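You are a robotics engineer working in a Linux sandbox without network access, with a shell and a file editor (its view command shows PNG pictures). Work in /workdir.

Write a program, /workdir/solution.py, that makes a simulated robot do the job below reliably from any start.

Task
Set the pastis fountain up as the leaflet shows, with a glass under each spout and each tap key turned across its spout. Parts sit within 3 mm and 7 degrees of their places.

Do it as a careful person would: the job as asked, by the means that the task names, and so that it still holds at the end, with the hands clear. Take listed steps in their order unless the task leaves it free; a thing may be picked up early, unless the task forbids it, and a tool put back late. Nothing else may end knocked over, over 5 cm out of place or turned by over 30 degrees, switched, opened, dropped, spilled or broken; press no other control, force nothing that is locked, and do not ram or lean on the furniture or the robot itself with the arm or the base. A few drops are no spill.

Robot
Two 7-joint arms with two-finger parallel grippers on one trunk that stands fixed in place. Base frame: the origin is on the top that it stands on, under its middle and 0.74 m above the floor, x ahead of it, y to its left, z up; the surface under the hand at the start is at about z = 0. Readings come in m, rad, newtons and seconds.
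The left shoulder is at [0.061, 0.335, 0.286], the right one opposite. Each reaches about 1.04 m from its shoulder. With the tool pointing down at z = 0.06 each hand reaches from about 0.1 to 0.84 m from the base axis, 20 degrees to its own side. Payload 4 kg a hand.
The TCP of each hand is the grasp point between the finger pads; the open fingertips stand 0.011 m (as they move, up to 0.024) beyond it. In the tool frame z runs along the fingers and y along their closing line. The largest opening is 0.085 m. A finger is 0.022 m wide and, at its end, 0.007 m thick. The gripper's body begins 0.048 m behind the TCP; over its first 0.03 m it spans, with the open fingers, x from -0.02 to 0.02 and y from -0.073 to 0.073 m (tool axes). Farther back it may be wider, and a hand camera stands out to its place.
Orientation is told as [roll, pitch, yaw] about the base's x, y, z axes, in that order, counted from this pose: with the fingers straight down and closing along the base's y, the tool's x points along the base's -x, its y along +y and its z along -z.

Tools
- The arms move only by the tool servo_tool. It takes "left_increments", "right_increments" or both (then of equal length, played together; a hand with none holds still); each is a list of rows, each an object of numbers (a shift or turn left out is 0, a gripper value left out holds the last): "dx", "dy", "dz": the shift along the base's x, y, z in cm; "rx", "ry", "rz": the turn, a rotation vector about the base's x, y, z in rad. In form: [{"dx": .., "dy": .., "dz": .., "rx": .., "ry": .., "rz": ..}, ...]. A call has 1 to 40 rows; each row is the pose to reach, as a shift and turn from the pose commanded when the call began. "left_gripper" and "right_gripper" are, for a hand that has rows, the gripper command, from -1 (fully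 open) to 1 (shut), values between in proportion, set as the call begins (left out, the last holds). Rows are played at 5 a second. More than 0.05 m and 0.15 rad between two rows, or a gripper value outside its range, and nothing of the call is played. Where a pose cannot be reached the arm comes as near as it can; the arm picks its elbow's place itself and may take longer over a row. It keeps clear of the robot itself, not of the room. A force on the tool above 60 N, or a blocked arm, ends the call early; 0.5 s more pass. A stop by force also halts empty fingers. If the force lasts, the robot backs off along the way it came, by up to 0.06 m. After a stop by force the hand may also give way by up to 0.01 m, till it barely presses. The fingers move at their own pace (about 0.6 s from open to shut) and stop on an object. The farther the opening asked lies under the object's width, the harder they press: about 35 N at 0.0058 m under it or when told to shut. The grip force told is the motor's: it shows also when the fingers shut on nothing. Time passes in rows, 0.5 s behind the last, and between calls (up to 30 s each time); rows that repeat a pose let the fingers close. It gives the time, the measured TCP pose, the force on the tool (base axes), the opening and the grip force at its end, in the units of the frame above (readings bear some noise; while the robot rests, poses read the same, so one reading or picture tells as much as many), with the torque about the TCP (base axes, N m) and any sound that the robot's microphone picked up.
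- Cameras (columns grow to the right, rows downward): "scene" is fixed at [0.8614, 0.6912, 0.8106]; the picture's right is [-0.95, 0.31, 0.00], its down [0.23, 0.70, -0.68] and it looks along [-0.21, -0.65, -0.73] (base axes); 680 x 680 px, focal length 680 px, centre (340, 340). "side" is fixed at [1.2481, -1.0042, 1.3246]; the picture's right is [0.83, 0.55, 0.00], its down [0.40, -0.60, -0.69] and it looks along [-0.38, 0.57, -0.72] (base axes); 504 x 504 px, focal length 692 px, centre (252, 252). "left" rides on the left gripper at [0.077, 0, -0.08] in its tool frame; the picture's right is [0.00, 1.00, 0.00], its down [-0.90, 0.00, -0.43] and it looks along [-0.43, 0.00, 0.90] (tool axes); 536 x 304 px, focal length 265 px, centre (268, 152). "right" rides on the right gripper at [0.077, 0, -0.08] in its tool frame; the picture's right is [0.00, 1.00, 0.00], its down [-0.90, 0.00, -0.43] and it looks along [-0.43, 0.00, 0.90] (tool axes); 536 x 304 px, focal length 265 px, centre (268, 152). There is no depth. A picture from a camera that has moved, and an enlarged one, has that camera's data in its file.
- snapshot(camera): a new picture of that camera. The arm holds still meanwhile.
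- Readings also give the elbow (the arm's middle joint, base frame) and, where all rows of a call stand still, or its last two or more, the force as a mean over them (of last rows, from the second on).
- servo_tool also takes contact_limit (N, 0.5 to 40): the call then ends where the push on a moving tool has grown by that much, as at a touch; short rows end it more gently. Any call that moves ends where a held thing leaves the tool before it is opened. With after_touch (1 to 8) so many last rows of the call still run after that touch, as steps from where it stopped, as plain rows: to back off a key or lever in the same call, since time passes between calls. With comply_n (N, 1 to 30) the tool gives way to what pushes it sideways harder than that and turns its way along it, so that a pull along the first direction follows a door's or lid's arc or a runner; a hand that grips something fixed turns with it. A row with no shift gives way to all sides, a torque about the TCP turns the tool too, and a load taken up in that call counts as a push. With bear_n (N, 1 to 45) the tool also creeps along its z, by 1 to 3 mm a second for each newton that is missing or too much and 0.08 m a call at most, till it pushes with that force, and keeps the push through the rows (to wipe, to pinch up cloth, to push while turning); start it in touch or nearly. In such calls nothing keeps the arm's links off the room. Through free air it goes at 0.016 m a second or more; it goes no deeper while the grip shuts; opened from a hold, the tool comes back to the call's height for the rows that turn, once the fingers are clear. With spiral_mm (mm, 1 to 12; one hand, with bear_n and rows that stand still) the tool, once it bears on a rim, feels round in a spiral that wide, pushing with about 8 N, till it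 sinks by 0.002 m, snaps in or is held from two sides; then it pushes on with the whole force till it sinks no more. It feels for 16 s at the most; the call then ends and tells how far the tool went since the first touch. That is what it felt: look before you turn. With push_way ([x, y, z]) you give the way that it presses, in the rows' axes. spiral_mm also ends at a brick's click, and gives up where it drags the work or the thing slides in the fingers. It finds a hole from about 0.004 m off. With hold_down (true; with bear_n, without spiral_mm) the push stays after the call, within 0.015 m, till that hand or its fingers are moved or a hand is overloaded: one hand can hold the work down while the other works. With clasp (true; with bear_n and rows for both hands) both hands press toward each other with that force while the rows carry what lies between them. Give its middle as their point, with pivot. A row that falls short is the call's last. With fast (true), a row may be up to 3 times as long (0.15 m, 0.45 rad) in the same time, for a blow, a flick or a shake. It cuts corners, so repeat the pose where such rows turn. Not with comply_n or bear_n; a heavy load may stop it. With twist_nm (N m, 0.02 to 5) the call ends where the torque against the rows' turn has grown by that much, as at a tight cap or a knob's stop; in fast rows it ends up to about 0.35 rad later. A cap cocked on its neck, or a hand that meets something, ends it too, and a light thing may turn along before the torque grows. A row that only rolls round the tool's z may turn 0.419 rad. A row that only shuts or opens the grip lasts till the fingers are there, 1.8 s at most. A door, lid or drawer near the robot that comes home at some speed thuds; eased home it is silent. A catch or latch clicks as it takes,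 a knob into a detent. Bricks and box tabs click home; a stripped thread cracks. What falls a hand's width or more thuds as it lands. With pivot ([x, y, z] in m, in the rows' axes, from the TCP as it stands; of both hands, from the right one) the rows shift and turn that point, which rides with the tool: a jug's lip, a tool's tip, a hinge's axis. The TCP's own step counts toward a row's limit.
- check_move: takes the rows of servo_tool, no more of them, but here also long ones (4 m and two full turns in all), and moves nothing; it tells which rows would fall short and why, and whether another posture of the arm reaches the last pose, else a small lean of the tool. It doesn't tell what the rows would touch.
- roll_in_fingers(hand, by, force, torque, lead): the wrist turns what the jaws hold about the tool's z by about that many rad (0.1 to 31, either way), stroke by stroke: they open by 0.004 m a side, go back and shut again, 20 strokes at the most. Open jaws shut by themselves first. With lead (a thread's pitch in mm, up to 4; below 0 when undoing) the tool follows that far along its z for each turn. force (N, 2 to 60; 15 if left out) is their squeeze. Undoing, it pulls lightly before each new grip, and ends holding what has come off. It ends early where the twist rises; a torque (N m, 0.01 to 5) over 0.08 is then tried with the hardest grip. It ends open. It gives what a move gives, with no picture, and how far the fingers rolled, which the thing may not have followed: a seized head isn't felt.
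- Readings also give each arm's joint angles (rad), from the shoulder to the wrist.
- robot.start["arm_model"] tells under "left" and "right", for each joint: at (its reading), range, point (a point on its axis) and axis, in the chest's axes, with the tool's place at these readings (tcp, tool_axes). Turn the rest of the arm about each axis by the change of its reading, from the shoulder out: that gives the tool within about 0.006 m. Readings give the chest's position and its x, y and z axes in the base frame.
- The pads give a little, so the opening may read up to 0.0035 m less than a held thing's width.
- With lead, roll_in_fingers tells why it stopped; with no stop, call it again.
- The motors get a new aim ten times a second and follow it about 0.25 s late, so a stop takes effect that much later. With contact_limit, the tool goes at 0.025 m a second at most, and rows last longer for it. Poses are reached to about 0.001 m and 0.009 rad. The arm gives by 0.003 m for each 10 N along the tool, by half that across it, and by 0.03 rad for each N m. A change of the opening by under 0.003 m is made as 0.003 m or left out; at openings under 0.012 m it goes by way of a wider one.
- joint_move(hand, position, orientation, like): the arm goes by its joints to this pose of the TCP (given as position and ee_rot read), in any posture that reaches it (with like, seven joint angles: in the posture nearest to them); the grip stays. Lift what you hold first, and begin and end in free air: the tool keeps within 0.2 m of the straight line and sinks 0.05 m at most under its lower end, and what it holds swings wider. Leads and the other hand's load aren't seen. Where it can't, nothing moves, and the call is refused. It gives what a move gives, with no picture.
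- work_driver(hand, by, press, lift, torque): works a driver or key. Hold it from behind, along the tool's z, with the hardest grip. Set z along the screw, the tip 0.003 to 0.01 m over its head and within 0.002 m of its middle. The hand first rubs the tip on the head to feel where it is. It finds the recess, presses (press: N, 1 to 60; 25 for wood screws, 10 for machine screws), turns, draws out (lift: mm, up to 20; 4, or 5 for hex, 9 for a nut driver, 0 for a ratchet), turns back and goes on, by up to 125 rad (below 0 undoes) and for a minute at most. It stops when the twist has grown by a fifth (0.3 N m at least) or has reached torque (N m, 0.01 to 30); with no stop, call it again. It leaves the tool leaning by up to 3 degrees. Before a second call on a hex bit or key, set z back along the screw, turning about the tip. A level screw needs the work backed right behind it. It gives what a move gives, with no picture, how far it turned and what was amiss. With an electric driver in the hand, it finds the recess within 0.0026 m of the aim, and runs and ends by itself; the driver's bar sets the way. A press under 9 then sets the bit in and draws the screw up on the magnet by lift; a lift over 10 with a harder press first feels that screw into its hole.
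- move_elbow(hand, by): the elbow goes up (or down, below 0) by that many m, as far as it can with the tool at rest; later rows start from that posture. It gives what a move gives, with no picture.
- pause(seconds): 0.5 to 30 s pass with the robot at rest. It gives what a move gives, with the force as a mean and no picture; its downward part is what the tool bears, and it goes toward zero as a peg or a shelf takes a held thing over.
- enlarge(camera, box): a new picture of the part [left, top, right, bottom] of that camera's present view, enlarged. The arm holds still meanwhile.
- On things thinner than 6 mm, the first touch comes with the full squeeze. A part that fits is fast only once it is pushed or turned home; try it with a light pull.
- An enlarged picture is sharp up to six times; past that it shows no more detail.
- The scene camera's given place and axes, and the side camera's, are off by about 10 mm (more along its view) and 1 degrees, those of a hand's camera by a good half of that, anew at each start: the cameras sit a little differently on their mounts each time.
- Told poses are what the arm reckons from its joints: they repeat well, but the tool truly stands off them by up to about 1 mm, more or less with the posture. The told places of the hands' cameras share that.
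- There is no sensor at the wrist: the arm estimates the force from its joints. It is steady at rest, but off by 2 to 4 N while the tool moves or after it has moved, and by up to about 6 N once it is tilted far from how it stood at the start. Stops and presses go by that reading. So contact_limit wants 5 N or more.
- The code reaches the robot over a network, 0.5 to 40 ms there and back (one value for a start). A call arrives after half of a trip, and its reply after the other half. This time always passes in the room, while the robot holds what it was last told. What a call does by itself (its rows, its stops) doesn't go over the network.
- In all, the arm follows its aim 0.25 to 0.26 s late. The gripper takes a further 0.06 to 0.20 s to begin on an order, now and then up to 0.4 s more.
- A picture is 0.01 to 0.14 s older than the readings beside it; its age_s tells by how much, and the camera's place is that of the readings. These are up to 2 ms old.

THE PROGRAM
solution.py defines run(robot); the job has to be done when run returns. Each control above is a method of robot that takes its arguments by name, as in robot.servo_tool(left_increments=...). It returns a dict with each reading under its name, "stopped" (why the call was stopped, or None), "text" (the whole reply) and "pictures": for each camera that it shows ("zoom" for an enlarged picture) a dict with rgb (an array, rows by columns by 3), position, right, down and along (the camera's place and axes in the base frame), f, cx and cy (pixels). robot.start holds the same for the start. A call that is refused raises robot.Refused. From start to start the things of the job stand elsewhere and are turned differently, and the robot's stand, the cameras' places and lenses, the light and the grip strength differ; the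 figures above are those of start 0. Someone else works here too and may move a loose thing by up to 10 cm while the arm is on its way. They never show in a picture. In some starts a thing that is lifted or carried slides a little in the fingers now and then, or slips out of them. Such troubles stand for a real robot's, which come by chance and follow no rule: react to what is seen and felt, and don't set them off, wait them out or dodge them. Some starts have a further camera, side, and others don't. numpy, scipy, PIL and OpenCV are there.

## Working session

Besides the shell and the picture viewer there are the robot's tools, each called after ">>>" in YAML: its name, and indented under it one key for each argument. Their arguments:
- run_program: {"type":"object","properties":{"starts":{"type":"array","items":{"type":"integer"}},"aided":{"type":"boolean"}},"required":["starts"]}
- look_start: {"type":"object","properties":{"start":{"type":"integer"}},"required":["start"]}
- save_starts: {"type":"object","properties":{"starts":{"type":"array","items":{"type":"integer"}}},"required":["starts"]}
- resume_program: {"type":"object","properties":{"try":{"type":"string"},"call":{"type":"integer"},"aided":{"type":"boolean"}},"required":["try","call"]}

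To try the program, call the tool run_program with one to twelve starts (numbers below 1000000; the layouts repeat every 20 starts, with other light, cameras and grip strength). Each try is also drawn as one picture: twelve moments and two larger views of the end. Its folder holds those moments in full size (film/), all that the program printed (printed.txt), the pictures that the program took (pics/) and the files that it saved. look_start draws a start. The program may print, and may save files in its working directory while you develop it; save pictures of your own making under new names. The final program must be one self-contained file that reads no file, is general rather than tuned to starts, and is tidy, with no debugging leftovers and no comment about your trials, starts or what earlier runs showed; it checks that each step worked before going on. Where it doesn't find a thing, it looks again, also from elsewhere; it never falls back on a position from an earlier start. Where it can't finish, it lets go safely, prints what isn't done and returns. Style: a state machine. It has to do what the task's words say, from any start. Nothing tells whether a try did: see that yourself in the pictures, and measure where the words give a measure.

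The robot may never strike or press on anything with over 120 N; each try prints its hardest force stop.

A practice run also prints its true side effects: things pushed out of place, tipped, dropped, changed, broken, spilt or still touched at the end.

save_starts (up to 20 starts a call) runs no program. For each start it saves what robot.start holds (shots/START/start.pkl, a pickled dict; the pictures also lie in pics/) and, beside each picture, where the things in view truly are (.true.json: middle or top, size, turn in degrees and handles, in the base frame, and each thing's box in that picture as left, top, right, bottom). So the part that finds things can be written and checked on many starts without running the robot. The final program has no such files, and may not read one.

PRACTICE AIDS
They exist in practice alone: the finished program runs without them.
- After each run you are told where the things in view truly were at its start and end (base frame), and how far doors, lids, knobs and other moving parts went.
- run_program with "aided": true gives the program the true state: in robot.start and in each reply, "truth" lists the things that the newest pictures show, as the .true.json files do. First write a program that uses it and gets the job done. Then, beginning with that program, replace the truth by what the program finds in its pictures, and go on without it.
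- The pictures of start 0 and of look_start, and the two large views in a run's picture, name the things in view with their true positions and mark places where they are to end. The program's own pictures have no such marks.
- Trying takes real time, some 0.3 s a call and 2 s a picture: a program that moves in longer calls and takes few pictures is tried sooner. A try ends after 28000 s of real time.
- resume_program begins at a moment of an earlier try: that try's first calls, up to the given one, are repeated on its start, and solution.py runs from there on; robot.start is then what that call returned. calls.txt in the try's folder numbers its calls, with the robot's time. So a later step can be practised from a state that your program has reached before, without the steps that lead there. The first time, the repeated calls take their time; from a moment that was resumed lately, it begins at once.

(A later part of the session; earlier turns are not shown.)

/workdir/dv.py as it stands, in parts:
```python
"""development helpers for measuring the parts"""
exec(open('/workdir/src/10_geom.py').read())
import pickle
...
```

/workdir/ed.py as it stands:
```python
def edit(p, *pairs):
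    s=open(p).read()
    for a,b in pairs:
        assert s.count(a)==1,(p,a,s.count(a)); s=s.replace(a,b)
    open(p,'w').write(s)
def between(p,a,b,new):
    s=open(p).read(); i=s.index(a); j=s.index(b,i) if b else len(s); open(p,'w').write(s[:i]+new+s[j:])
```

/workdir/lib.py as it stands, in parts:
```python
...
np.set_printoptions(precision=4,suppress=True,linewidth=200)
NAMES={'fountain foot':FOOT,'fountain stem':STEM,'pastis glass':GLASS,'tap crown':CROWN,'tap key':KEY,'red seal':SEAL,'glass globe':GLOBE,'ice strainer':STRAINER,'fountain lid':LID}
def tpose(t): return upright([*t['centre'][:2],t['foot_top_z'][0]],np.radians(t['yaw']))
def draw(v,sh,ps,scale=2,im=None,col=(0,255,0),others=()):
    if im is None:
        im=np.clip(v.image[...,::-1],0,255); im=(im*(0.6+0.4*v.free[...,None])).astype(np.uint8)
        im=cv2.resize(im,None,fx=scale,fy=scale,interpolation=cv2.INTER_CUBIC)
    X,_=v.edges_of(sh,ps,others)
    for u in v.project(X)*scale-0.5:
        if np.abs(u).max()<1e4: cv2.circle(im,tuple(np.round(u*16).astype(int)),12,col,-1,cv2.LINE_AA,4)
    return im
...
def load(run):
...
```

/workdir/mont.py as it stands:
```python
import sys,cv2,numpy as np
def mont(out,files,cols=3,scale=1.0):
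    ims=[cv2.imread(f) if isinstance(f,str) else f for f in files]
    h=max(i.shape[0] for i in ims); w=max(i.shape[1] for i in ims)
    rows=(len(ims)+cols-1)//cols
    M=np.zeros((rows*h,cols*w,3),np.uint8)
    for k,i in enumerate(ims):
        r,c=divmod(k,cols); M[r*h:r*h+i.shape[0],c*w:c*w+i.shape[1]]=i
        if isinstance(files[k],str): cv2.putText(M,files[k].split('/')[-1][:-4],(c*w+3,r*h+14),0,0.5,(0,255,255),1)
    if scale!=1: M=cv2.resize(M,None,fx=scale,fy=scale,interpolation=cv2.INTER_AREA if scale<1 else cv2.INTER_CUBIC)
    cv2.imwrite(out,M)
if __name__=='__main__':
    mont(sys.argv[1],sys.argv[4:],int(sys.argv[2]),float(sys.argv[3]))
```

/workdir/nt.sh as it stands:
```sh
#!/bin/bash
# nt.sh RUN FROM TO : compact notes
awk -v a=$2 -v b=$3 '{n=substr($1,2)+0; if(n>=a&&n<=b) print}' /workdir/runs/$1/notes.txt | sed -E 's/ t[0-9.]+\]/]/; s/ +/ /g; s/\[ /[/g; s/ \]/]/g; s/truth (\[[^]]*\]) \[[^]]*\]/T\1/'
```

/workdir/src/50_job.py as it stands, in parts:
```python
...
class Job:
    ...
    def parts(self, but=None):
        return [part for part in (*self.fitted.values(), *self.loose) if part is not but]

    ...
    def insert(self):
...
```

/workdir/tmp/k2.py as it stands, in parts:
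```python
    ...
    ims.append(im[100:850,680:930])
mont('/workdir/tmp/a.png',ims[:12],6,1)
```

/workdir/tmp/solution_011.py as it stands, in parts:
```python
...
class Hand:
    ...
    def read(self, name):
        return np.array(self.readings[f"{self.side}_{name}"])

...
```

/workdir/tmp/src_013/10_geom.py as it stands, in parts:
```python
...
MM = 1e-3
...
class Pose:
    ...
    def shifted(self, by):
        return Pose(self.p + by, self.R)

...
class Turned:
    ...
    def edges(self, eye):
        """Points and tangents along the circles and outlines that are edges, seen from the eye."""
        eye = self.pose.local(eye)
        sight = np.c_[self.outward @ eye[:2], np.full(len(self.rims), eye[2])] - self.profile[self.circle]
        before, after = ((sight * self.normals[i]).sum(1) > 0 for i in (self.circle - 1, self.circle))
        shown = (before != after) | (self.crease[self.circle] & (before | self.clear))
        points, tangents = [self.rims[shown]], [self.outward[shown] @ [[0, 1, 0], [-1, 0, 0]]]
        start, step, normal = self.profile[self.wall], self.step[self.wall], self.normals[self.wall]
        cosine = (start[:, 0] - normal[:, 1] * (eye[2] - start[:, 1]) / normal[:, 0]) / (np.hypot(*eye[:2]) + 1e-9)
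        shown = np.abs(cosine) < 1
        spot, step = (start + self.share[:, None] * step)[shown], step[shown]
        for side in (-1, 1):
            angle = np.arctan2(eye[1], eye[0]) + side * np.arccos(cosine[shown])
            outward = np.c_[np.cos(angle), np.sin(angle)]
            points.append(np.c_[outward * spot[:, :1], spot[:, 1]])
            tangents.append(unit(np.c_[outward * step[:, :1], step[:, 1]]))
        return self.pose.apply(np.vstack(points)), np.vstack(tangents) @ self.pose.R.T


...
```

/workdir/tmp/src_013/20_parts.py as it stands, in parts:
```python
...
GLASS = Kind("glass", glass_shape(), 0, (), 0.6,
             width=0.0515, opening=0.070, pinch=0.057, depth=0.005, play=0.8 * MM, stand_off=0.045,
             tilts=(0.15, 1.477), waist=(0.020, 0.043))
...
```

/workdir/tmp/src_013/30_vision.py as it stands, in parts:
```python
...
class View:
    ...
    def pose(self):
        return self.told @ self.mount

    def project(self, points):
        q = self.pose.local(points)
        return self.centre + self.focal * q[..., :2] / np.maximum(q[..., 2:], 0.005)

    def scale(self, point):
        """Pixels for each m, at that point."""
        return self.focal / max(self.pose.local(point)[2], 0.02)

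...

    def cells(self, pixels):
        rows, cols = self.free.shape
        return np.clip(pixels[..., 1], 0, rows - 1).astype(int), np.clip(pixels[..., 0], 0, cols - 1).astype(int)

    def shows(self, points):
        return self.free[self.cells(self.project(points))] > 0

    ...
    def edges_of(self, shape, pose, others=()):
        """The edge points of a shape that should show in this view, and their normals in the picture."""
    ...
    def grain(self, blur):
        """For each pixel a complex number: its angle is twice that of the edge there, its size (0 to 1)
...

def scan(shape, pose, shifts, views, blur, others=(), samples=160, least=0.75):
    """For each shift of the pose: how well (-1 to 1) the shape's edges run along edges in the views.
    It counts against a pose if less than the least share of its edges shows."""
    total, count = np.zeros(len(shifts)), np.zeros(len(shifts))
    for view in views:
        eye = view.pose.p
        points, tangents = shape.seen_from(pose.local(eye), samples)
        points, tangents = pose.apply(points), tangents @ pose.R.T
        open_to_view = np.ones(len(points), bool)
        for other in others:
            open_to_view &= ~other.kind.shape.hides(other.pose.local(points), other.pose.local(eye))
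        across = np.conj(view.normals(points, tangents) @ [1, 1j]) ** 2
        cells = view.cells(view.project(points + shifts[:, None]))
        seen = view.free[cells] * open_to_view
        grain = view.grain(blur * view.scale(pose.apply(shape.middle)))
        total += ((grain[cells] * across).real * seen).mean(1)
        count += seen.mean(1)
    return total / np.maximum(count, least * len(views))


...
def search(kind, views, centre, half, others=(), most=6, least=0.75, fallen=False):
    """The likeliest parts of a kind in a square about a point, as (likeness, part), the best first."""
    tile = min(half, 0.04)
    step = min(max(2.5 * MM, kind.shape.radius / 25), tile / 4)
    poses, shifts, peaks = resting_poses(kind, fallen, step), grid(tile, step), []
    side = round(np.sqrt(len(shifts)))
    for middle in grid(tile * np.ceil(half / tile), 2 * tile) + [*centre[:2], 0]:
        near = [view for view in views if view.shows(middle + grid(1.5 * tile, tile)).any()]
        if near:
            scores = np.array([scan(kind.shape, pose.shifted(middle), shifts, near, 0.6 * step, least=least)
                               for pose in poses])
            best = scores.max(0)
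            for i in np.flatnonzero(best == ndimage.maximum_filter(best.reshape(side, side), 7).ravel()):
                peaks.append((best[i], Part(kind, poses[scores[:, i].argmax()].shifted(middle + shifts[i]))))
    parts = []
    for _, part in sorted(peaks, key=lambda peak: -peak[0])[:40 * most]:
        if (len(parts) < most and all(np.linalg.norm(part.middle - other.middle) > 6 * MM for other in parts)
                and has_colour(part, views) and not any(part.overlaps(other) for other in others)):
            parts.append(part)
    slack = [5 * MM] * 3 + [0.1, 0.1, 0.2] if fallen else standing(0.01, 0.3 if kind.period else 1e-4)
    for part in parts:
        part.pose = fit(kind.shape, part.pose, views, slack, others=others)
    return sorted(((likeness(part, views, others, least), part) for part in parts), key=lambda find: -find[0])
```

```bash
cd /workdir && cat > tmp/lg.py <<'E'
import sys; sys.path.insert(0,'/workdir')
from lib import *
ims=[]
for run,tp in (('014_start32',None),('014_start33',None)):
    L=[l for l in load(run) if l['tag']=='survey']
    for l in L:
        t=[o for o in l['views'][0].picture['truth'] or [] if o['name']=='pastis glass' and o.get('tilt',0)>40]
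        if t and np.linalg.norm(np.subtract(t[0]['centre'],l['centre'])[:2])<0.1:
            print(run,l['call'],l['centre'],t)
            if len(ims)<4 and (run[-1]=='2' and len(ims)<2 or run[-1]=='3'):
                ims+= [np.clip(v.picture['rgb'][...,::-1],0,255).astype(np.uint8) for v in l['views']]
mont('tmp/a.png',ims,2,1.3)
E
python3 tmp/lg.py | cut -c1-330; ./nt.sh 014_start33 150 470 | grep -E "study glass 0.[6-9]|study glass 1|examine|load" | cut -c1-200 | head -12
```

```text
014_start32 107 [ 0.6646 -0.164   0.    ] [{'name': 'pastis glass', 'centre': [0.672, -0.161, 0.034], 'size': [0.052, 0.052, 0.074], 'yaw': 27.0, 'tilt': 84, 'foot_top_z': [-0.004, 0.072]}]
014_start32 141 [ 0.6084 -0.2335  0.    ] [{'name': 'pastis glass', 'centre': [0.672, -0.161, 0.034], 'size': [0.052, 0.052, 0.074], 'yaw': 27.0, 'tilt': 84, 'foot_top_z': [-0.004, 0.072]}]
014_start32 206 [ 0.6084 -0.2335  0.    ] [{'name': 'pastis glass', 'centre': [0.672, -0.161, 0.034], 'size': [0.052, 0.052, 0.074], 'yaw': 27.0, 'tilt': 84, 'foot_top_z': [-0.004, 0.072]}]
014_start32 267 [ 0.6084 -0.2335  0.    ] [{'name': 'pastis glass', 'centre': [0.672, -0.161, 0.034], 'size': [0.052, 0.052, 0.074], 'yaw': 27.0, 'tilt': 84, 'foot_top_z': [-0.004, 0.072]}]
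014_start32 338 [ 0.6084 -0.2335  0.    ] [{'name': 'pastis glass', 'centre': [0.672, -0.161, 0.034], 'size': [0.052, 0.052, 0.074], 'yaw': 27.0, 'tilt': 84, 'foot_top_z': [-0.004, 0.072]}]
014_start32 402 [ 0.6084 -0.2335  0.    ] [{'name': 'pastis glass', 'centre': [0.672, -0.161, 0.034], 'size': [0.052, 0.052, 0.074], 'yaw': 27.0, 'tilt': 84, 'foot_top_z': [-0.004, 0.072]}]
014_start32 466 [ 0.6084 -0.2335  0.    ] [{'name': 'pastis glass', 'centre': [0.672, -0.161, 0.034], 'size': [0.052, 0.052, 0.074], 'yaw': 27.0, 'tilt': 84, 'foot_top_z': [-0.004, 0.072]}]
014_start32 537 [ 0.6084 -0.2335  0.    ] [{'name': 'pastis glass', 'centre': [0.672, -0.161, 0.034], 'size': [0.052, 0.052, 0.074], 'yaw': 27.0, 'tilt': 84, 'foot_top_z': [-0.004, 0.072]}]
014_start33 165 [ 0.6736 -0.1511  0.    ] [{'name': 'pastis glass', 'centre': [0.675, -0.151, 0.034], 'size': [0.052, 0.052, 0.074], 'yaw': 32.0, 'tilt': 84, 'foot_top_z': [-0.004, 0.073]}]
014_start33 235 [ 0.6736 -0.1511  0.    ] [{'name': 'pastis glass', 'centre': [0.675, -0.151, 0.034], 'size': [0.052, 0.052, 0.074], 'yaw': 32.0, 'tilt': 84, 'foot_top_z': [-0.004, 0.073]}]
014_start33 304 [ 0.6736 -0.1511  0.    ] [{'name': 'pastis glass', 'centre': [0.675, -0.151, 0.034], 'size': [0.052, 0.052, 0.074], 'yaw': 32.0, 'tilt': 84, 'foot_top_z': [-0.004, 0.073]}]
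[150] examine glass 0.99 [0.6947 -0.2398 0.012] -0.0 t0.0 T[0.694, -0.239, 0.049] 85.0 0 err [0.7 -0.8 0.]
[154] load glass 0.91 [0.6949 -0.2396 0.0118] -0.1 t0.1 moved [0.33 0.04 0.03] [-0.2 -0.2 0.] T[0.695, -0.239, 0.049] 86.0 0 err [-0.2 -0.5 -0.2]
[221] study glass 0.65 [0.5749 -0.021 0.0075] -1.5 t77.4 moved [-16.75 0.13 -9.63] [-5.8 0.3 -0.5] T[0.675, -0.151, 0.034] 32.0 84 err [-99.8 93.9 -18.5]
[229] study glass 0.61 [0.595 -0.0206 0.008] 0.6 t77.1 moved [-15.64 0.06 -12.49] [-6.6 0.1 1.3] T[0.675, -0.151, 0.034] 32.0 84 err [-79. 94.3 -17.7]
[308] study glass 0.76 [0.5723 -0.0225 0.0064] -4.6 t78.5 moved [-15.67 3.35 -16.91] [-3.2 0.5 -0.8] T[0.675, -0.151, 0.034] 32.0 84 err [-104.5 92.3 -20.2]
[311] examine glass 1.16 [0.4915 0.4226 0.012] 0.0 t0.0 T[0.49, 0.422, 0.049] 90.0 0 err [1.5 0.6 0.]
[313] examine glass 1.1 [0.4911 0.4223 0.012] 0.0 t0.0 T[0.49, 0.422, 0.049] 90.0 0 err [1.1 0.3 0.]
[317] load glass 1.03 [0.4911 0.4225 0.0119] -0.1 t0.3 moved [0.29 -0.17 0.07] [-0.4 0. -0.] T[0.49, 0.422, 0.049] 90.0 0 err [0.9 0.6 -0.1]
[322] load glass 0.96 [0.5269 0.1193 0.0362] 22.6 t0.1 moved [0.08 -0.28 0.21] [-0.1 -0.2 -0.] T[0.526, 0.119, 0.073] 113.0 0 err [0.9 0.3 0.2]
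[324] load glass 0.99 [0.5278 0.1193 0.0233] 22.5 t0.1 moved [-0.03 -0.05 -0.02] [-0.1 -0. 0.] T[0.526, 0.119, 0.061] 113.0 0 err [1.8 0.4 -0.7]
[330] examine glass 1.18 [0.5812 0.4222 0.012] 0.0 t0.0 T[0.58, 0.422, 0.049] 90.0 0 err [1.2 0.2 0.]
[332] examine glass 1.12 [0.5811 0.4225 0.012] 0.0 t0.0 T[0.58, 0.422, 0.049] 90.0 0 err [1.1 0.5 0.]
```

View /workdir/tmp/a.png

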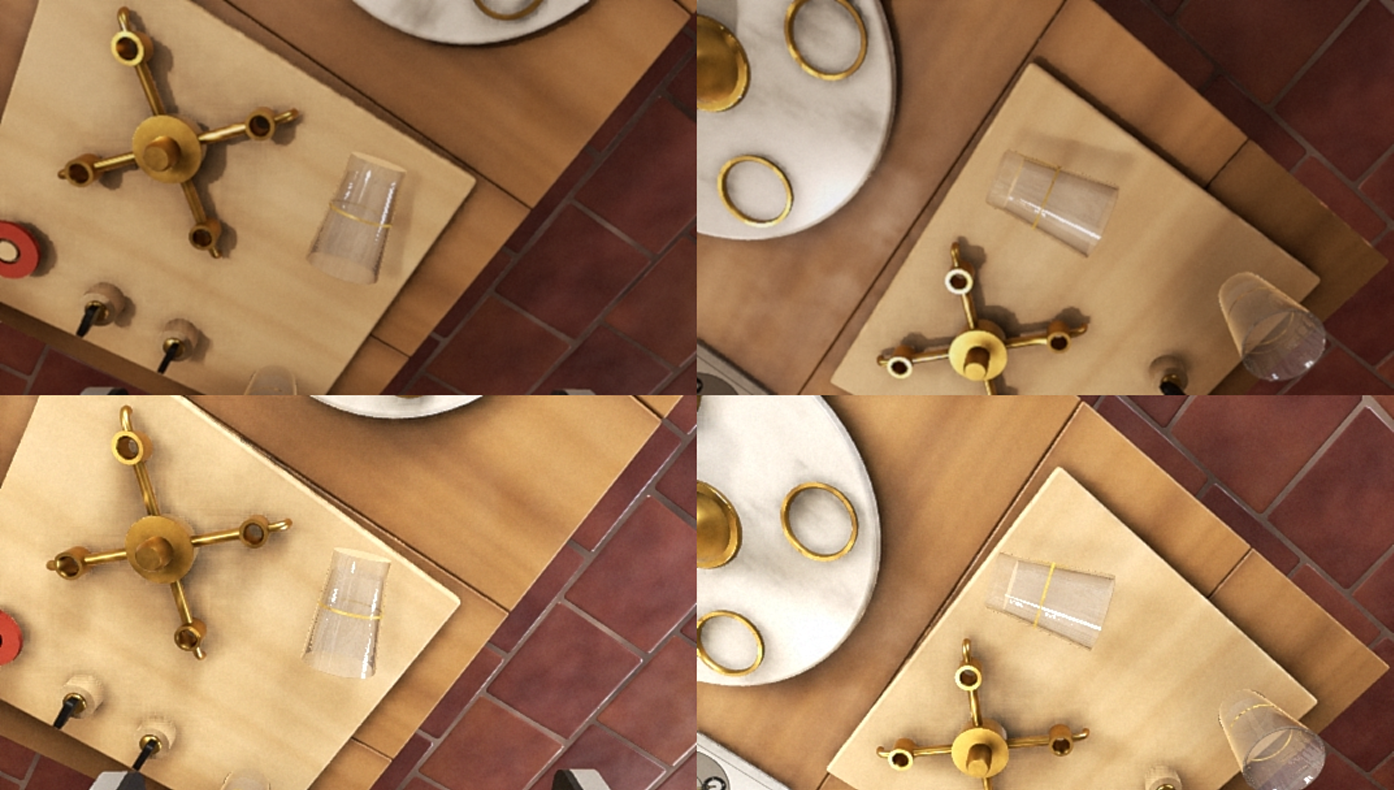

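```bash
cd /workdir && cat > tmp/lg2.py <<'E'
import sys; sys.path.insert(0,'/workdir')
from lib import *
cases=[]
for run in ('014_start32','014_start33'):
    for l in load(run):
        if l['tag']!='survey': continue
        t=[o for o in l['views'][0].picture['truth'] or [] if o['name']=='pastis glass' and o.get('tilt',0)>40]
        if t and np.linalg.norm(np.subtract(t[0]['centre'],l['centre'])[:2])<0.1 and l['call']<300: cases.append((run,l,np.array(t[0]['centre'])))
ims=[]
for run,l,c in cases:
    t0=time.time(); V=l['views']
    near=search(GLASS,V,c,0.012,l['others'],3,fallen=True)[0]
    half=0.14 if np.linalg.norm((c-l['centre'])[:2])<0.03 else 0.2
    f=search(GLASS,V,l['centre'],half,l['others'],8,fallen=True) if len(sys.argv)>1 else []
    print(run,l['call'],'near',round(near[0],2),((near[1].middle-c)/MM).round(),round(np.degrees(near[1].pose.tilt)),'all',[(round(s,2),int(np.linalg.norm(p.middle-c)/MM)) for s,p in f],round(time.time()-t0))
    if len(ims)<4 and half==0.14: ims+=[draw(v,GLASS.shape,near[1].pose,2)[:,:] for v in V]
mont('tmp/a.png',ims,2,0.7)
E
python3 tmp/lg2.py 1
```

```text
014_start32 107 near 0.37 [  4. -12.  15.] 8 all [(np.float64(0.84), 124), (np.float64(0.72), 135), (np.float64(0.68), 143), (np.float64(0.67), 81), (np.float64(0.63), 98), (np.float64(0.61), 71), (np.float64(0.58), 156), (np.float64(0.52), 76)] 57
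014_start32 141 near 0.43 [ 12.  11. -18.] 82 all [(np.float64(0.71), 88), (np.float64(0.71), 101), (np.float64(0.68), 72), (np.float64(0.63), 67), (np.float64(0.56), 24), (np.float64(0.54), 141), (np.float64(0.51), 124), (np.float64(0.49), 271)] 87
014_start32 206 near 0.49 [  4. -13.  -8.] 82 all [(np.float64(0.57), 178), (np.float64(0.56), 30), (np.float64(0.53), 126), (np.float64(0.52), 20), (np.float64(0.51), 18), (np.float64(0.5), 71), (np.float64(0.5), 272), (np.float64(0.46), 59)] 92
014_start32 267 near 0.39 [-12. -12. -14.] 86 all [(np.float64(0.66), 86), (np.float64(0.65), 27), (np.float64(0.64), 96), (np.float64(0.63), 142), (np.float64(0.59), 73), (np.float64(0.57), 65), (np.float64(0.48), 269), (np.float64(0.45), 63)] 73
014_start33 165 near 0.43 [-12. -12. -15.] 85 all [(np.float64(0.81), 138), (np.float64(0.68), 120), (np.float64(0.67), 146), (np.float64(0.67), 134), (np.float64(0.66), 103), (np.float64(0.66), 70), (np.float64(0.56), 69), (np.float64(0.51), 71)] 50
014_start33 235 near 0.53 [ 0. -1. -0.] 84 all [(np.float64(0.75), 143), (np.float64(0.68), 142), (np.float64(0.62), 124), (np.float64(0.52), 118), (np.float64(0.52), 112), (np.float64(0.49), 100), (np.float64(0.48), 29), (np.float64(0.46), 119)] 51
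```

View /workdir/tmp/a.png

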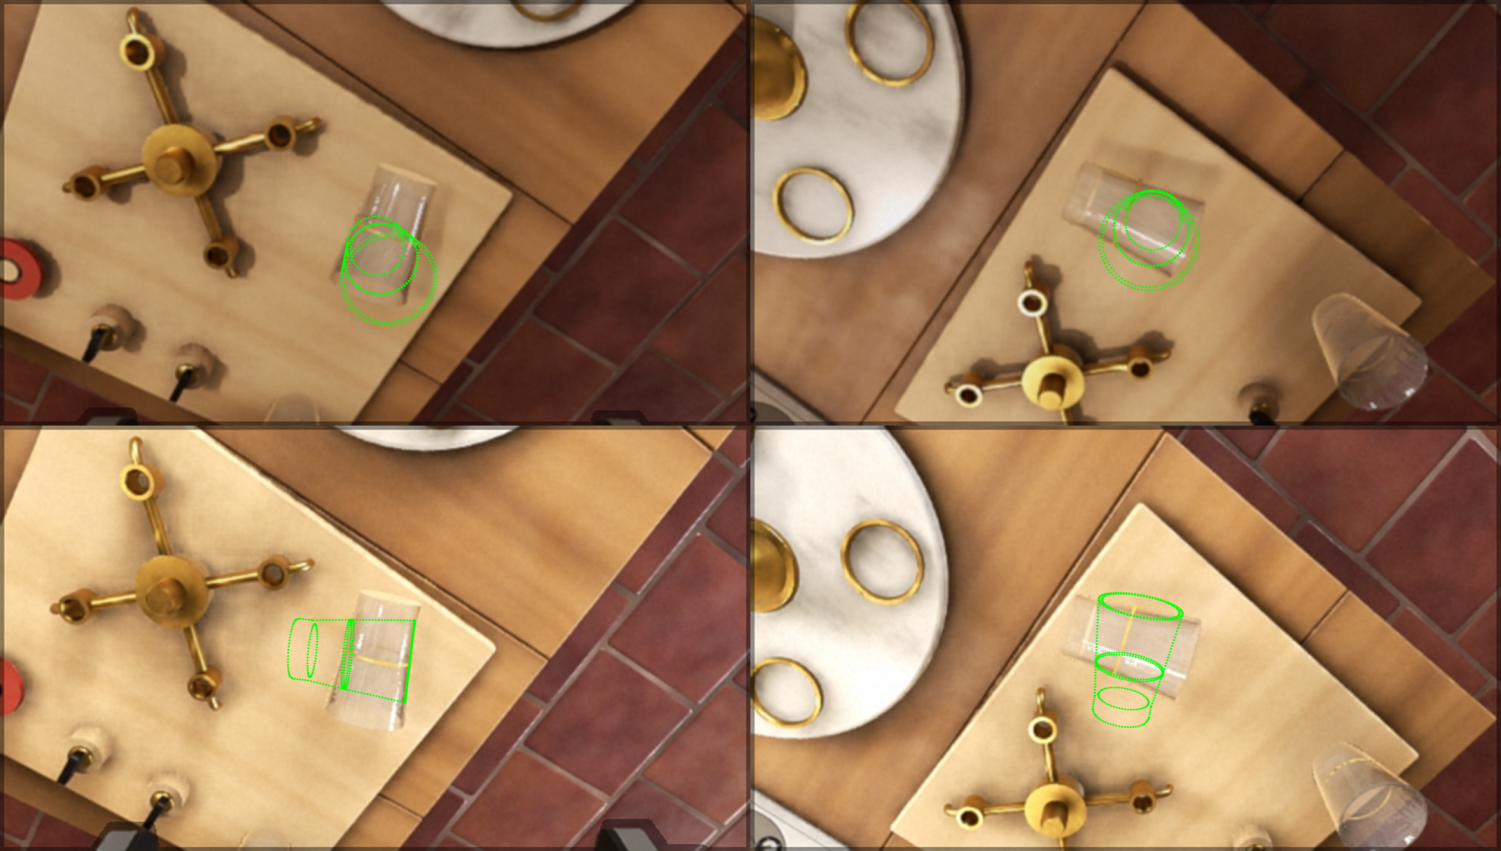

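```bash
cd /workdir && python3 - <<'E'
from ed import *
edit('src/20_parts.py' if False else 'src/10_geom.py',
('''        shown = (before != after) | (self.crease[self.circle] & (before | self.clear))
''','''        through = self.clear and eye[2] > 0.5 * np.hypot(*eye[:2])
        shown = (before != after) | (self.crease[self.circle] & (before | through))
'''))
E
sed -i 's/\[(round(s,2),int/[(float(round(s,2)),int/' tmp/lg2.py; python3 tmp/lg2.py 1
```

```text
014_start32 107 near 0.71 [ 0. -0. -1.] 84 all [(0.73, 112), (0.72, 123), (0.71, 46), (0.66, 142), (0.63, 120), (0.6, 143), (0.58, 156), (0.55, 132)] 56
014_start32 141 near 0.57 [ 1.  0. -2.] 85 all [(0.72, 99), (0.63, 96), (0.61, 97), (0.58, 128), (0.56, 138), (0.54, 101), (0.49, 271), (0.44, 126)] 64
014_start32 206 near 0.51 [ 1. -0. -0.] 84 all [(0.57, 178), (0.55, 95), (0.53, 30), (0.53, 126), (0.53, 125), (0.5, 272), (0.47, 102), (0.44, 96)] 70
014_start32 267 near 0.53 [-0. -0.  1.] 83 all [(0.66, 27), (0.57, 126), (0.53, 99), (0.52, 163), (0.48, 269), (0.47, 142), (0.44, 250), (0.44, 241)] 74
014_start33 165 near 0.65 [-0. -1. -0.] 84 all [(0.81, 146), (0.77, 114), (0.67, 146), (0.64, 113), (0.58, 42), (0.58, 140), (0.52, 104), (0.49, 104)] 49
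014_start33 235 near 0.73 [ 0. -1. -0.] 84 all [(0.75, 143), (0.73, 1), (0.58, 27), (0.51, 122), (0.49, 142), (0.48, 164), (0.43, 123), (0.28, 79)] 46
```

View /workdir/tmp/a.png

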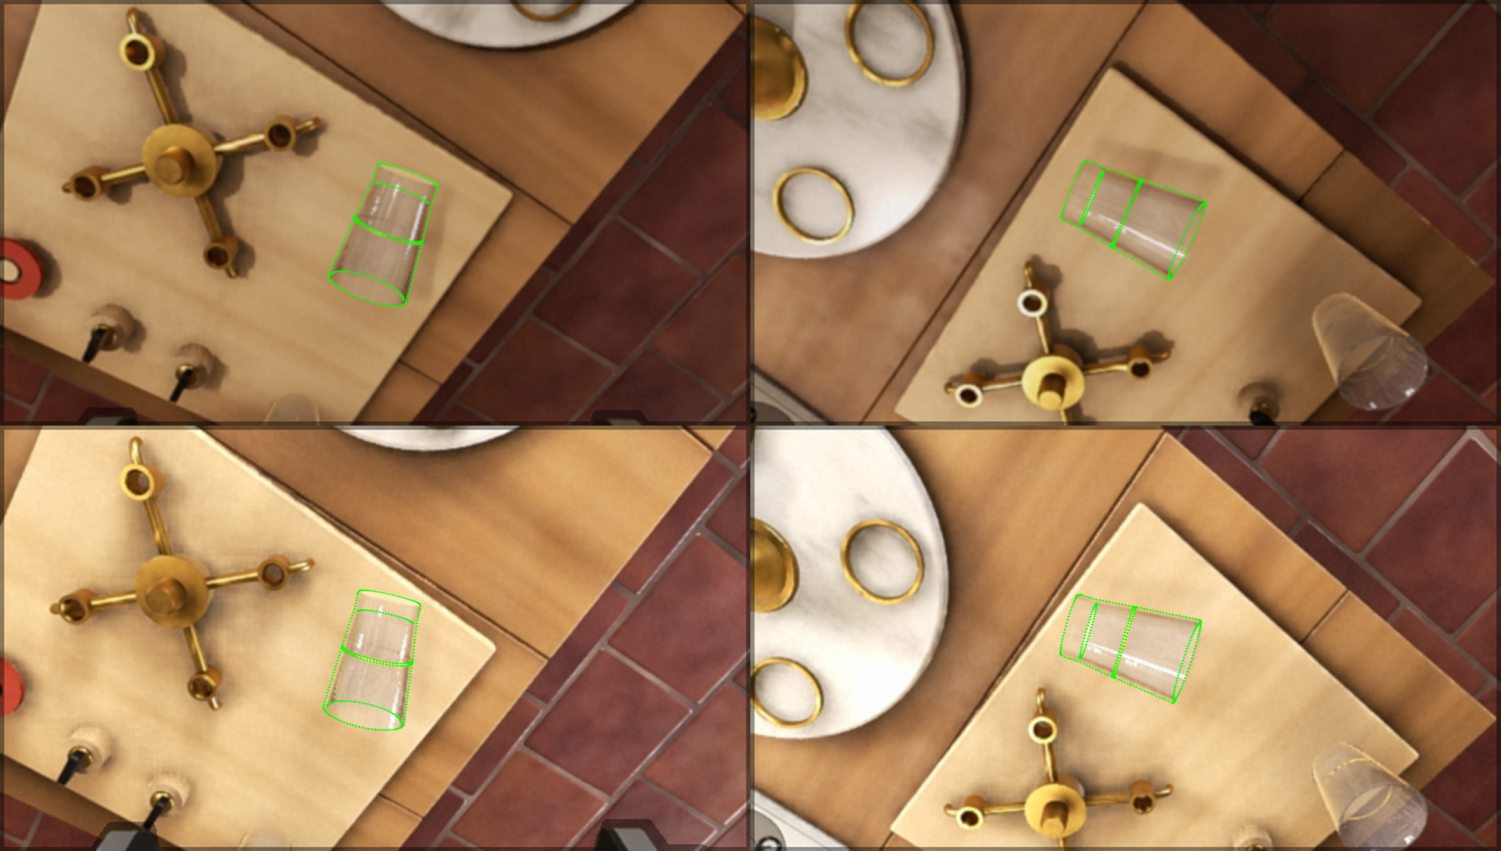

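```bash
cd /workdir && python3 - <<'E'
from ed import *
edit('src/30_vision.py',
('''def scan(shape, pose, shifts, views, blur, others=(), samples=160, least=0.75):
    """For each shift of the pose: how well (-1 to 1) the shape's edges run along edges in the views.
    It counts against a pose if less than the least share of its edges shows."""
''','''def scan(shape, pose, shifts, views, blur, others=(), samples=160, least=0.75, strict=False):
    """For each shift of the pose: how well (-1 to 1) the shape's edges run along edges in the views.
    It counts against a pose if less than the least share of its edges shows; if strict, also if they
    agree in one direction only, as they do along the rim of a board."""
'''),
('''        total += ((grain[cells] * across).real * seen).mean(1)
''','''        agree = (grain[cells] * across).real * seen
        total += agree.mean(1) - strict * np.abs(agree @ (across - across.mean())) / len(points)
'''),
('''            scores = np.array([scan(kind.shape, pose.shifted(middle), shifts, near, 0.6 * step, least=least)
                               for pose in poses])
''','''            scores = np.array([scan(kind.shape, pose.shifted(middle), shifts, near, 0.6 * step, (), 160, least, fallen)
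                               for pose in poses])
'''))
E
cat >> tmp/lg2.py <<'E'
E
sed -i "s/'all',\[(float(round(s,2)),int/'all',[(float(round(s,2)),float(round(scan(GLASS.shape,p.pose,np.zeros((1,3)),V,0,l['others'],800,0.75,True)[0]\/0.6,2)),int/" tmp/lg2.py; python3 tmp/lg2.py 1;  ./nt.sh 014_start33 400 540 | grep -E "glass" | cut -c1-200 | tail -14
```

```text
014_start32 107 near 0.35 [10.  3.  0.] 84 all [(0.71, 0.64, 46), (0.58, 0.38, 125), (0.58, 0.46, 156), (0.53, 0.39, 122), (0.45, 0.37, 56), (0.36, 0.3, 78), (0.36, 0.3, 28), (0.24, 0.19, 121)] 44
014_start32 141 near 0.41 [  6. -12.  23.] 11 all [(0.43, 0.34, 273), (0.41, 0.35, 153), (0.41, 0.3, 184), (0.32, 0.29, 142), (0.3, 0.28, 114), (0.3, 0.27, 121), (0.28, 0.26, 120), (0.26, 0.24, 284)] 70
014_start32 206 near 0.17 [ 9. -9.  4.] 85 all [(0.57, 0.48, 178), (0.53, 0.47, 126), (0.51, 0.32, 272), (0.45, 0.38, 266), (0.42, 0.33, 130), (0.4, 0.37, 116), (0.39, 0.36, 307), (0.37, 0.33, 173)] 69
014_start32 267 near 0.21 [-11.  -2.   6.] 83 all [(0.5, 0.44, 131), (0.49, 0.39, 127), (0.44, 0.38, 243), (0.43, 0.32, 186), (0.42, 0.31, 270), (0.36, 0.28, 121), (0.32, 0.25, 142), (0.27, 0.24, 102)] 66
014_start33 165 near 0.42 [-1. 10.  2.] 84 all [(0.67, 0.55, 146), (0.59, 0.54, 46), (0.52, 0.44, 147), (0.5, 0.34, 12), (0.47, 0.43, 53), (0.37, 0.36, 179), (0.33, 0.24, 73), (0.29, 0.16, 114)] 45
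014_start33 235 near 0.38 [-2.  9.  4.] 84 all [(0.75, 0.65, 143), (0.52, 0.45, 43), (0.44, 0.22, 124), (0.37, 0.3, 41), (0.36, 0.31, 188), (0.33, 0.28, 115), (0.32, 0.25, 157), (0.29, 0.18, 118)] 42
[451] check glass 1.17 [0.5276 0.1193 0.0163] 82.9 t0.1 moved [1.6 0.28 0.3] [-0.1 -0.1 0.] T[0.526, 0.119, 0.053] 113.0 0 err [1.6 0.3 0.3]
[452] check glass 1.2 [0.6398 0.1052 0.0164] 82.9 t0.3 moved [1.51 0.28 0.43] [-0.2 -0.2 0.1] T[0.638, 0.105, 0.053] 90.0 0 err [1.7 0.3 0.4]
[455] check glass 1.2 [0.6238 -0.0071 0.0164] 82.9 t0.2 moved [-0.4 0.23 0.47] [0. -0.2 -0.] T[0.624, -0.006, 0.053] 88.0 0 err [-0.3 -1.1 0.4]
[463] study glass 0.8 [0.6623 -0.1172 0.0302] 19.9 t84.2 moved [-0.18 0.03 0.17] [0.2 0.1 0.3] T[0.675, -0.151, 0.034] 32.0 84 err [0.1 -0.7 -0.1]
[465] examine glass 0.86 [0.6622 -0.1172 0.0302] 19.9 t84.2 T[0.675, -0.151, 0.034] 32.0 84 err [0. -0.8 -0.1]
[467] examine glass 0.88 [0.6623 -0.1176 0.0302] 20.0 t84.2 T[0.675, -0.151, 0.034] 32.0 84 err [0.2 -1.1 -0.1]
[484] load glass 0.97 [0.5371 -0.0377 0.1426] -179.9 t1.6 moved [-1.3 -2.09 -1.77] [-1.3 0.4 -0.] T[0.536, -0.037, 0.18] -116.0 1 err [1.2 0.4 -0.5]
[492] load glass 1.02 [0.5132 0.0082 0.0359] 67.9 t0.1 moved [0.12 0.03 -0.07] [-0. -0.1 0.] T[0.512, 0.008, 0.073] 132.0 0 err [1.1 0.1 -0.1]
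[494] load glass 1.04 [0.5129 0.0078 0.0222] 67.8 t0.2 moved [0.04 0.06 -0.01] [0. -0. 0.] T[0.512, 0.008, 0.059] 132.0 0 err [0.8 -0.3 0.2]
[498] check glass 1.18 [0.5136 0.0068 0.0161] 82.9 t0.2 moved [0.36 -0.3 0.11] [0.1 -0.2 -0.] T[0.512, 0.007, 0.053] 132.0 0 err [1.4 -0.2 0.1]
[500] check glass 1.18 [0.5273 0.119 0.0159] 82.9 t0.1 moved [0.1 -0.4 -0.09] [-0.1 -0.1 -0.] T[0.526, 0.119, 0.053] 113.0 0 err [1.2 0.1 -0.1]
[501] check glass 1.2 [0.6394 0.105 0.0162] 82.9 t0.2 moved [-0.03 -0.38 0.24] [-0.2 -0.1 0.] T[0.638, 0.105, 0.053] 90.0 0 err [1.3 0.1 0.2]
[504] check glass 1.24 [0.5126 0.0063 0.0156] 82.9 t0.1 moved [-0.6 -0.85 -0.33] [0. -0.1 -0.] T[0.512, 0.007, 0.053] 132.0 0 err [0.5 -0.7 -0.4]
[505] check glass 1.21 [0.6243 -0.0073 0.0164] 82.9 t0.2 moved [-1.21 -0.42 0.43] [0. -0.2 -0.] T[0.624, -0.006, 0.053] 88.0 0 err [0.1 -1.3 0.4]
```

```bash
cd /workdir && cp tmp/src_013/30_vision.py src/30_vision.py && python3 - <<'E'
from ed import *
edit('src/30_vision.py',
('''    def cells(self, pixels):''','''    def without(self, parts):
        """The same view, less the pixels along the edges of these parts."""
        view = copy.copy(self)
        view.free = self.free.copy()
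        for part in parts:
            radius = round(3 * MM * self.scale(part.middle))
            for pixel in self.project(self.edges_of(part.kind.shape, part.pose)[0]):
                cv2.circle(view.free, pixel.astype(int), radius, 0, -1)
        return view

    def cells(self, pixels):'''))
E
sed -i "s/float(round(scan(GLASS.shape,p.pose,np.zeros((1,3)),V,0,l\['others'\],800,0.75,True)\[0\]\/0.6,2)),//; s/V=l\['views'\]/V=[v.without(l['others']) for v in l['views']]/" tmp/lg2.py; sed -i "s/^mont('tmp\/a.png',ims,2,0.7)/mont('tmp\/a.png',ims,2,0.6)/; s/ims+=\[draw(v,GLASS.shape,near\[1\].pose,2)\[:,:\] for v in V\]/ims+=[__import__('functools').reduce(lambda im,p:draw(v,GLASS.shape,p[1].pose,2,im,col=tuple(int(x) for x in np.random.default_rng(int(p[0]*1e4)).integers(0,255,3))),f[:4],None) for v in V]/" tmp/lg2.py; python3 tmp/lg2.py 1
```

```text
014_start32 107 near 0.71 [ 0. -0. -1.] 84 all [(0.66, 120), (0.65, 111), (0.63, 124), (0.62, 110), (0.62, 142), (0.6, 143), (0.55, 101), (0.37, 130)] 42
014_start32 141 near 0.57 [ 1.  0. -2.] 85 all [(0.7, 95), (0.62, 105), (0.58, 99), (0.54, 101), (0.53, 140), (0.52, 114), (0.45, 114), (0.37, 88)] 61
014_start32 206 near 0.51 [ 1. -0. -0.] 84 all [(0.54, 122), (0.53, 30), (0.52, 145), (0.5, 190), (0.47, 102), (0.43, 162), (0.39, 97), (0.37, 97)] 65
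014_start32 267 near 0.53 [-0. -0.  1.] 83 all [(0.66, 27), (0.6, 122), (0.53, 163), (0.44, 250), (0.44, 241), (0.42, 148), (0.38, 89), (0.38, 104)] 60
014_start33 165 near 0.65 [-0. -1. -0.] 84 all [(0.81, 146), (0.66, 91), (0.65, 123), (0.64, 110), (0.64, 113), (0.64, 144), (0.61, 101), (0.58, 42)] 41
014_start33 235 near 0.73 [ 0. -1. -0.] 84 all [(0.73, 1), (0.58, 27), (0.51, 122), (0.41, 104), (0.4, 122), (0.38, 115), (0.38, 138), (0.33, 136)] 42
```

View /workdir/tmp/a.png

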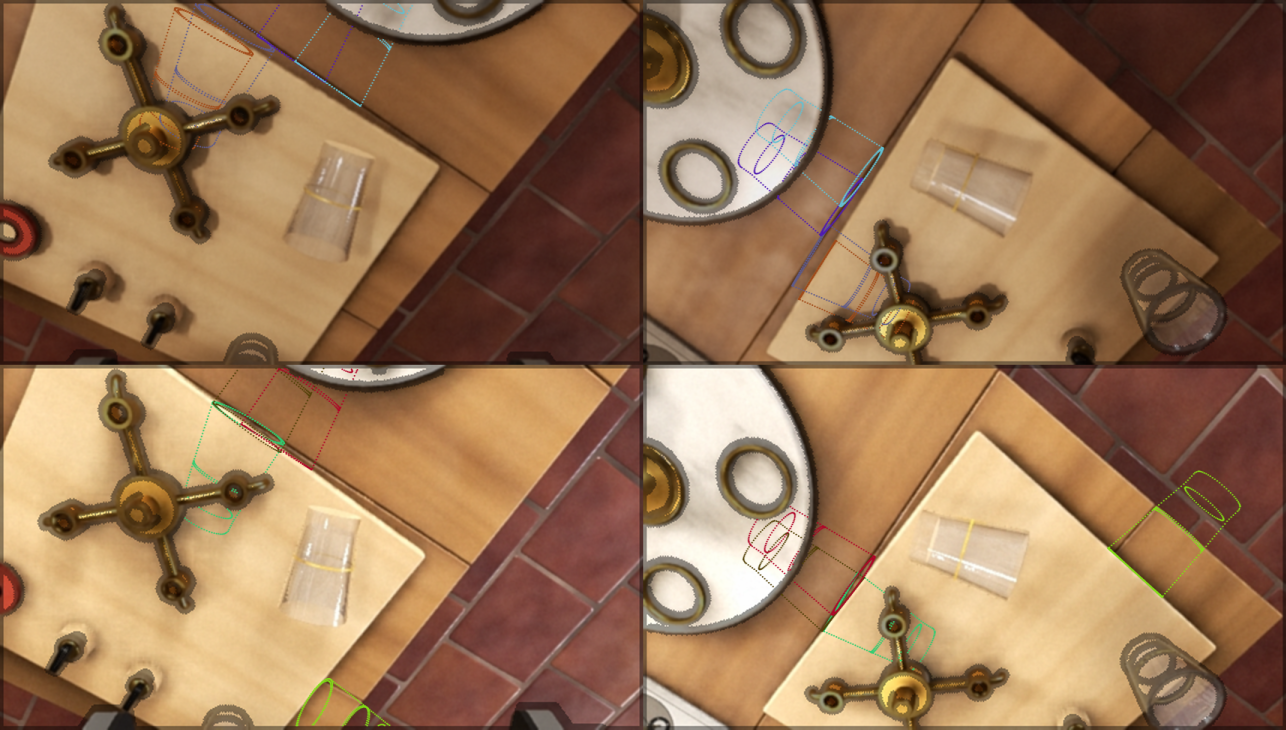

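```bash
cd /workdir && cp tmp/src_013/30_vision.py src/30_vision.py && python3 - <<'E'
from ed import *
edit('src/10_geom.py',
('''        through = self.clear and eye[2] > 0.5 * np.hypot(*eye[:2])
        shown = (before != after) | (self.crease[self.circle] & (before | through))
''','''        from_above = eye[2] > 0.5 * np.hypot(*eye[:2])
        shown = (before != after) | (self.crease[self.circle] & (before | (self.clear and from_above)))
        if self.clear and not from_above:
            shown &= np.arange(len(shown)) % 3 == 0
'''))
E
sed -i "s/V=\[v.without(l\['others'\]) for v in l\['views'\]\]/V=l['views']/" tmp/lg2.py; python3 tmp/lg2.py 1
```

```text
014_start32 107 near 0.88 [-0. -0. -1.] 84 all [(0.82, 5), (0.71, 123), (0.71, 154), (0.7, 117), (0.69, 45), (0.68, 87), (0.65, 143), (0.58, 156)] 40
014_start32 141 near 0.81 [ 1.  0. -3.] 85 all [(0.63, 117), (0.62, 88), (0.62, 251), (0.6, 259), (0.6, 196), (0.44, 141), (0.43, 132), (0.39, 159)] 60
014_start32 206 near 0.77 [-1. -1.  3.] 85 all [(0.82, 0), (0.63, 82), (0.57, 178), (0.56, 88), (0.55, 88), (0.53, 126), (0.51, 130), (0.43, 138)] 65
014_start32 267 near 0.83 [-1. -0.  1.] 83 all [(0.78, 1), (0.64, 93), (0.64, 269), (0.62, 274), (0.52, 252), (0.5, 254), (0.4, 242), (0.4, 208)] 69
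014_start33 165 near 0.76 [-0. -1. -1.] 84 all [(0.79, 160), (0.75, 148), (0.74, 1), (0.68, 131), (0.67, 146), (0.67, 46), (0.64, 123), (0.57, 114)] 47
014_start33 235 near 0.84 [ 1. -1. -3.] 85 all [(0.87, 1), (0.75, 143), (0.62, 169), (0.59, 156), (0.57, 149), (0.55, 116), (0.55, 39), (0.46, 120)] 46
```

```bash
cd /workdir && cat > tmp/slips.py <<'E'
import pickle, numpy as np, glob, os, sys, re
for d in sorted(sum((glob.glob('runs/'+a) for a in sys.argv[1:]),[])):
    if not os.path.exists(d+'/trace.pkl'): continue
    txt=open(d+'/printed.txt').read()
    if 'DROP' in txt: continue
    T={n:r for n,_,r in pickle.load(open(d+'/trace.pkl','rb')) if 'left_position' in r}
    for m in re.finditer(r'the ([a-z ]+) has left the fingers\n(?:   at call |\[)(\d+)',txt):
        n=int(m[2]); ks=[k for k in T if k<=n]
        s=max(('left','right'),key=lambda s:max(T[k][s+'_grasp_force'] for k in ks[-3:]))
        g=ks[-2]
        while T[ks[ks.index(g)-1]][s+'_grasp_force']>2: g=ks[ks.index(g)-1]
        dp=np.subtract(T[ks[-1]][s+'_position'],T[g][s+'_position'])
        after=[k for k in T if k>n][:3]; word=m[1].split()[-1]
        tr=[o for o in T[after[-1]].get('truth') or [] if word in o['name'] and np.linalg.norm(np.subtract(o['centre'],T[ks[-1]][s+'_position'])[:2])<0.09]
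        print(d[5:],m[1],'rise %.0f aside %.0f'%(dp[2]*1e3,np.hypot(*dp[:2])*1e3),'dt %.1f'%(T[ks[-1]]['t']-T[g]['t']),[(np.round((np.subtract(o['centre'],T[g][s+'_position'])[:2])*1e3).tolist(),o['centre'][2],o.get('tilt')) for o in tr])
E
python3 tmp/slips.py '00*' '01[012]*'
```

```text
009_start8 crown rise 108 aside 1 dt 3.4 [([-2.0, -2.0], 0.035, 0)]
009_start8 strainer rise 185 aside 1 dt 4.2 [([-17.0, -3.0], 0.033, 0)]
010_start17 strainer rise 108 aside 1 dt 3.6 [([-8.0, 4.0], 0.033, 0)]
010_start7 glass rise 25 aside 0 dt 2.1 [([1.0, -1.0], 0.049, 0)]
011_start20 glass rise 25 aside 0 dt 2.0 [([-88.0, 6.0], 0.049, 0), ([0.0, 2.0], 0.049, 0)]
011_start21 tap key rise 26 aside 0 dt 2.1 [([60.0, 0.0], 0.033, 0), ([-0.0, 2.0], 0.033, 0)]
011_start8 tap key rise 107 aside 1 dt 3.6 [([28.0, 58.0], 0.033, 0), ([48.0, 26.0], 0.019, 104)]
012_start21 lid rise 219 aside 10 dt 4.6 [([-7.0, -9.0], 0.03, 0)]
012_start27 stem rise 51 aside 213 dt 5.7 [([-129.0, 166.0], 0.07, 8)]
```

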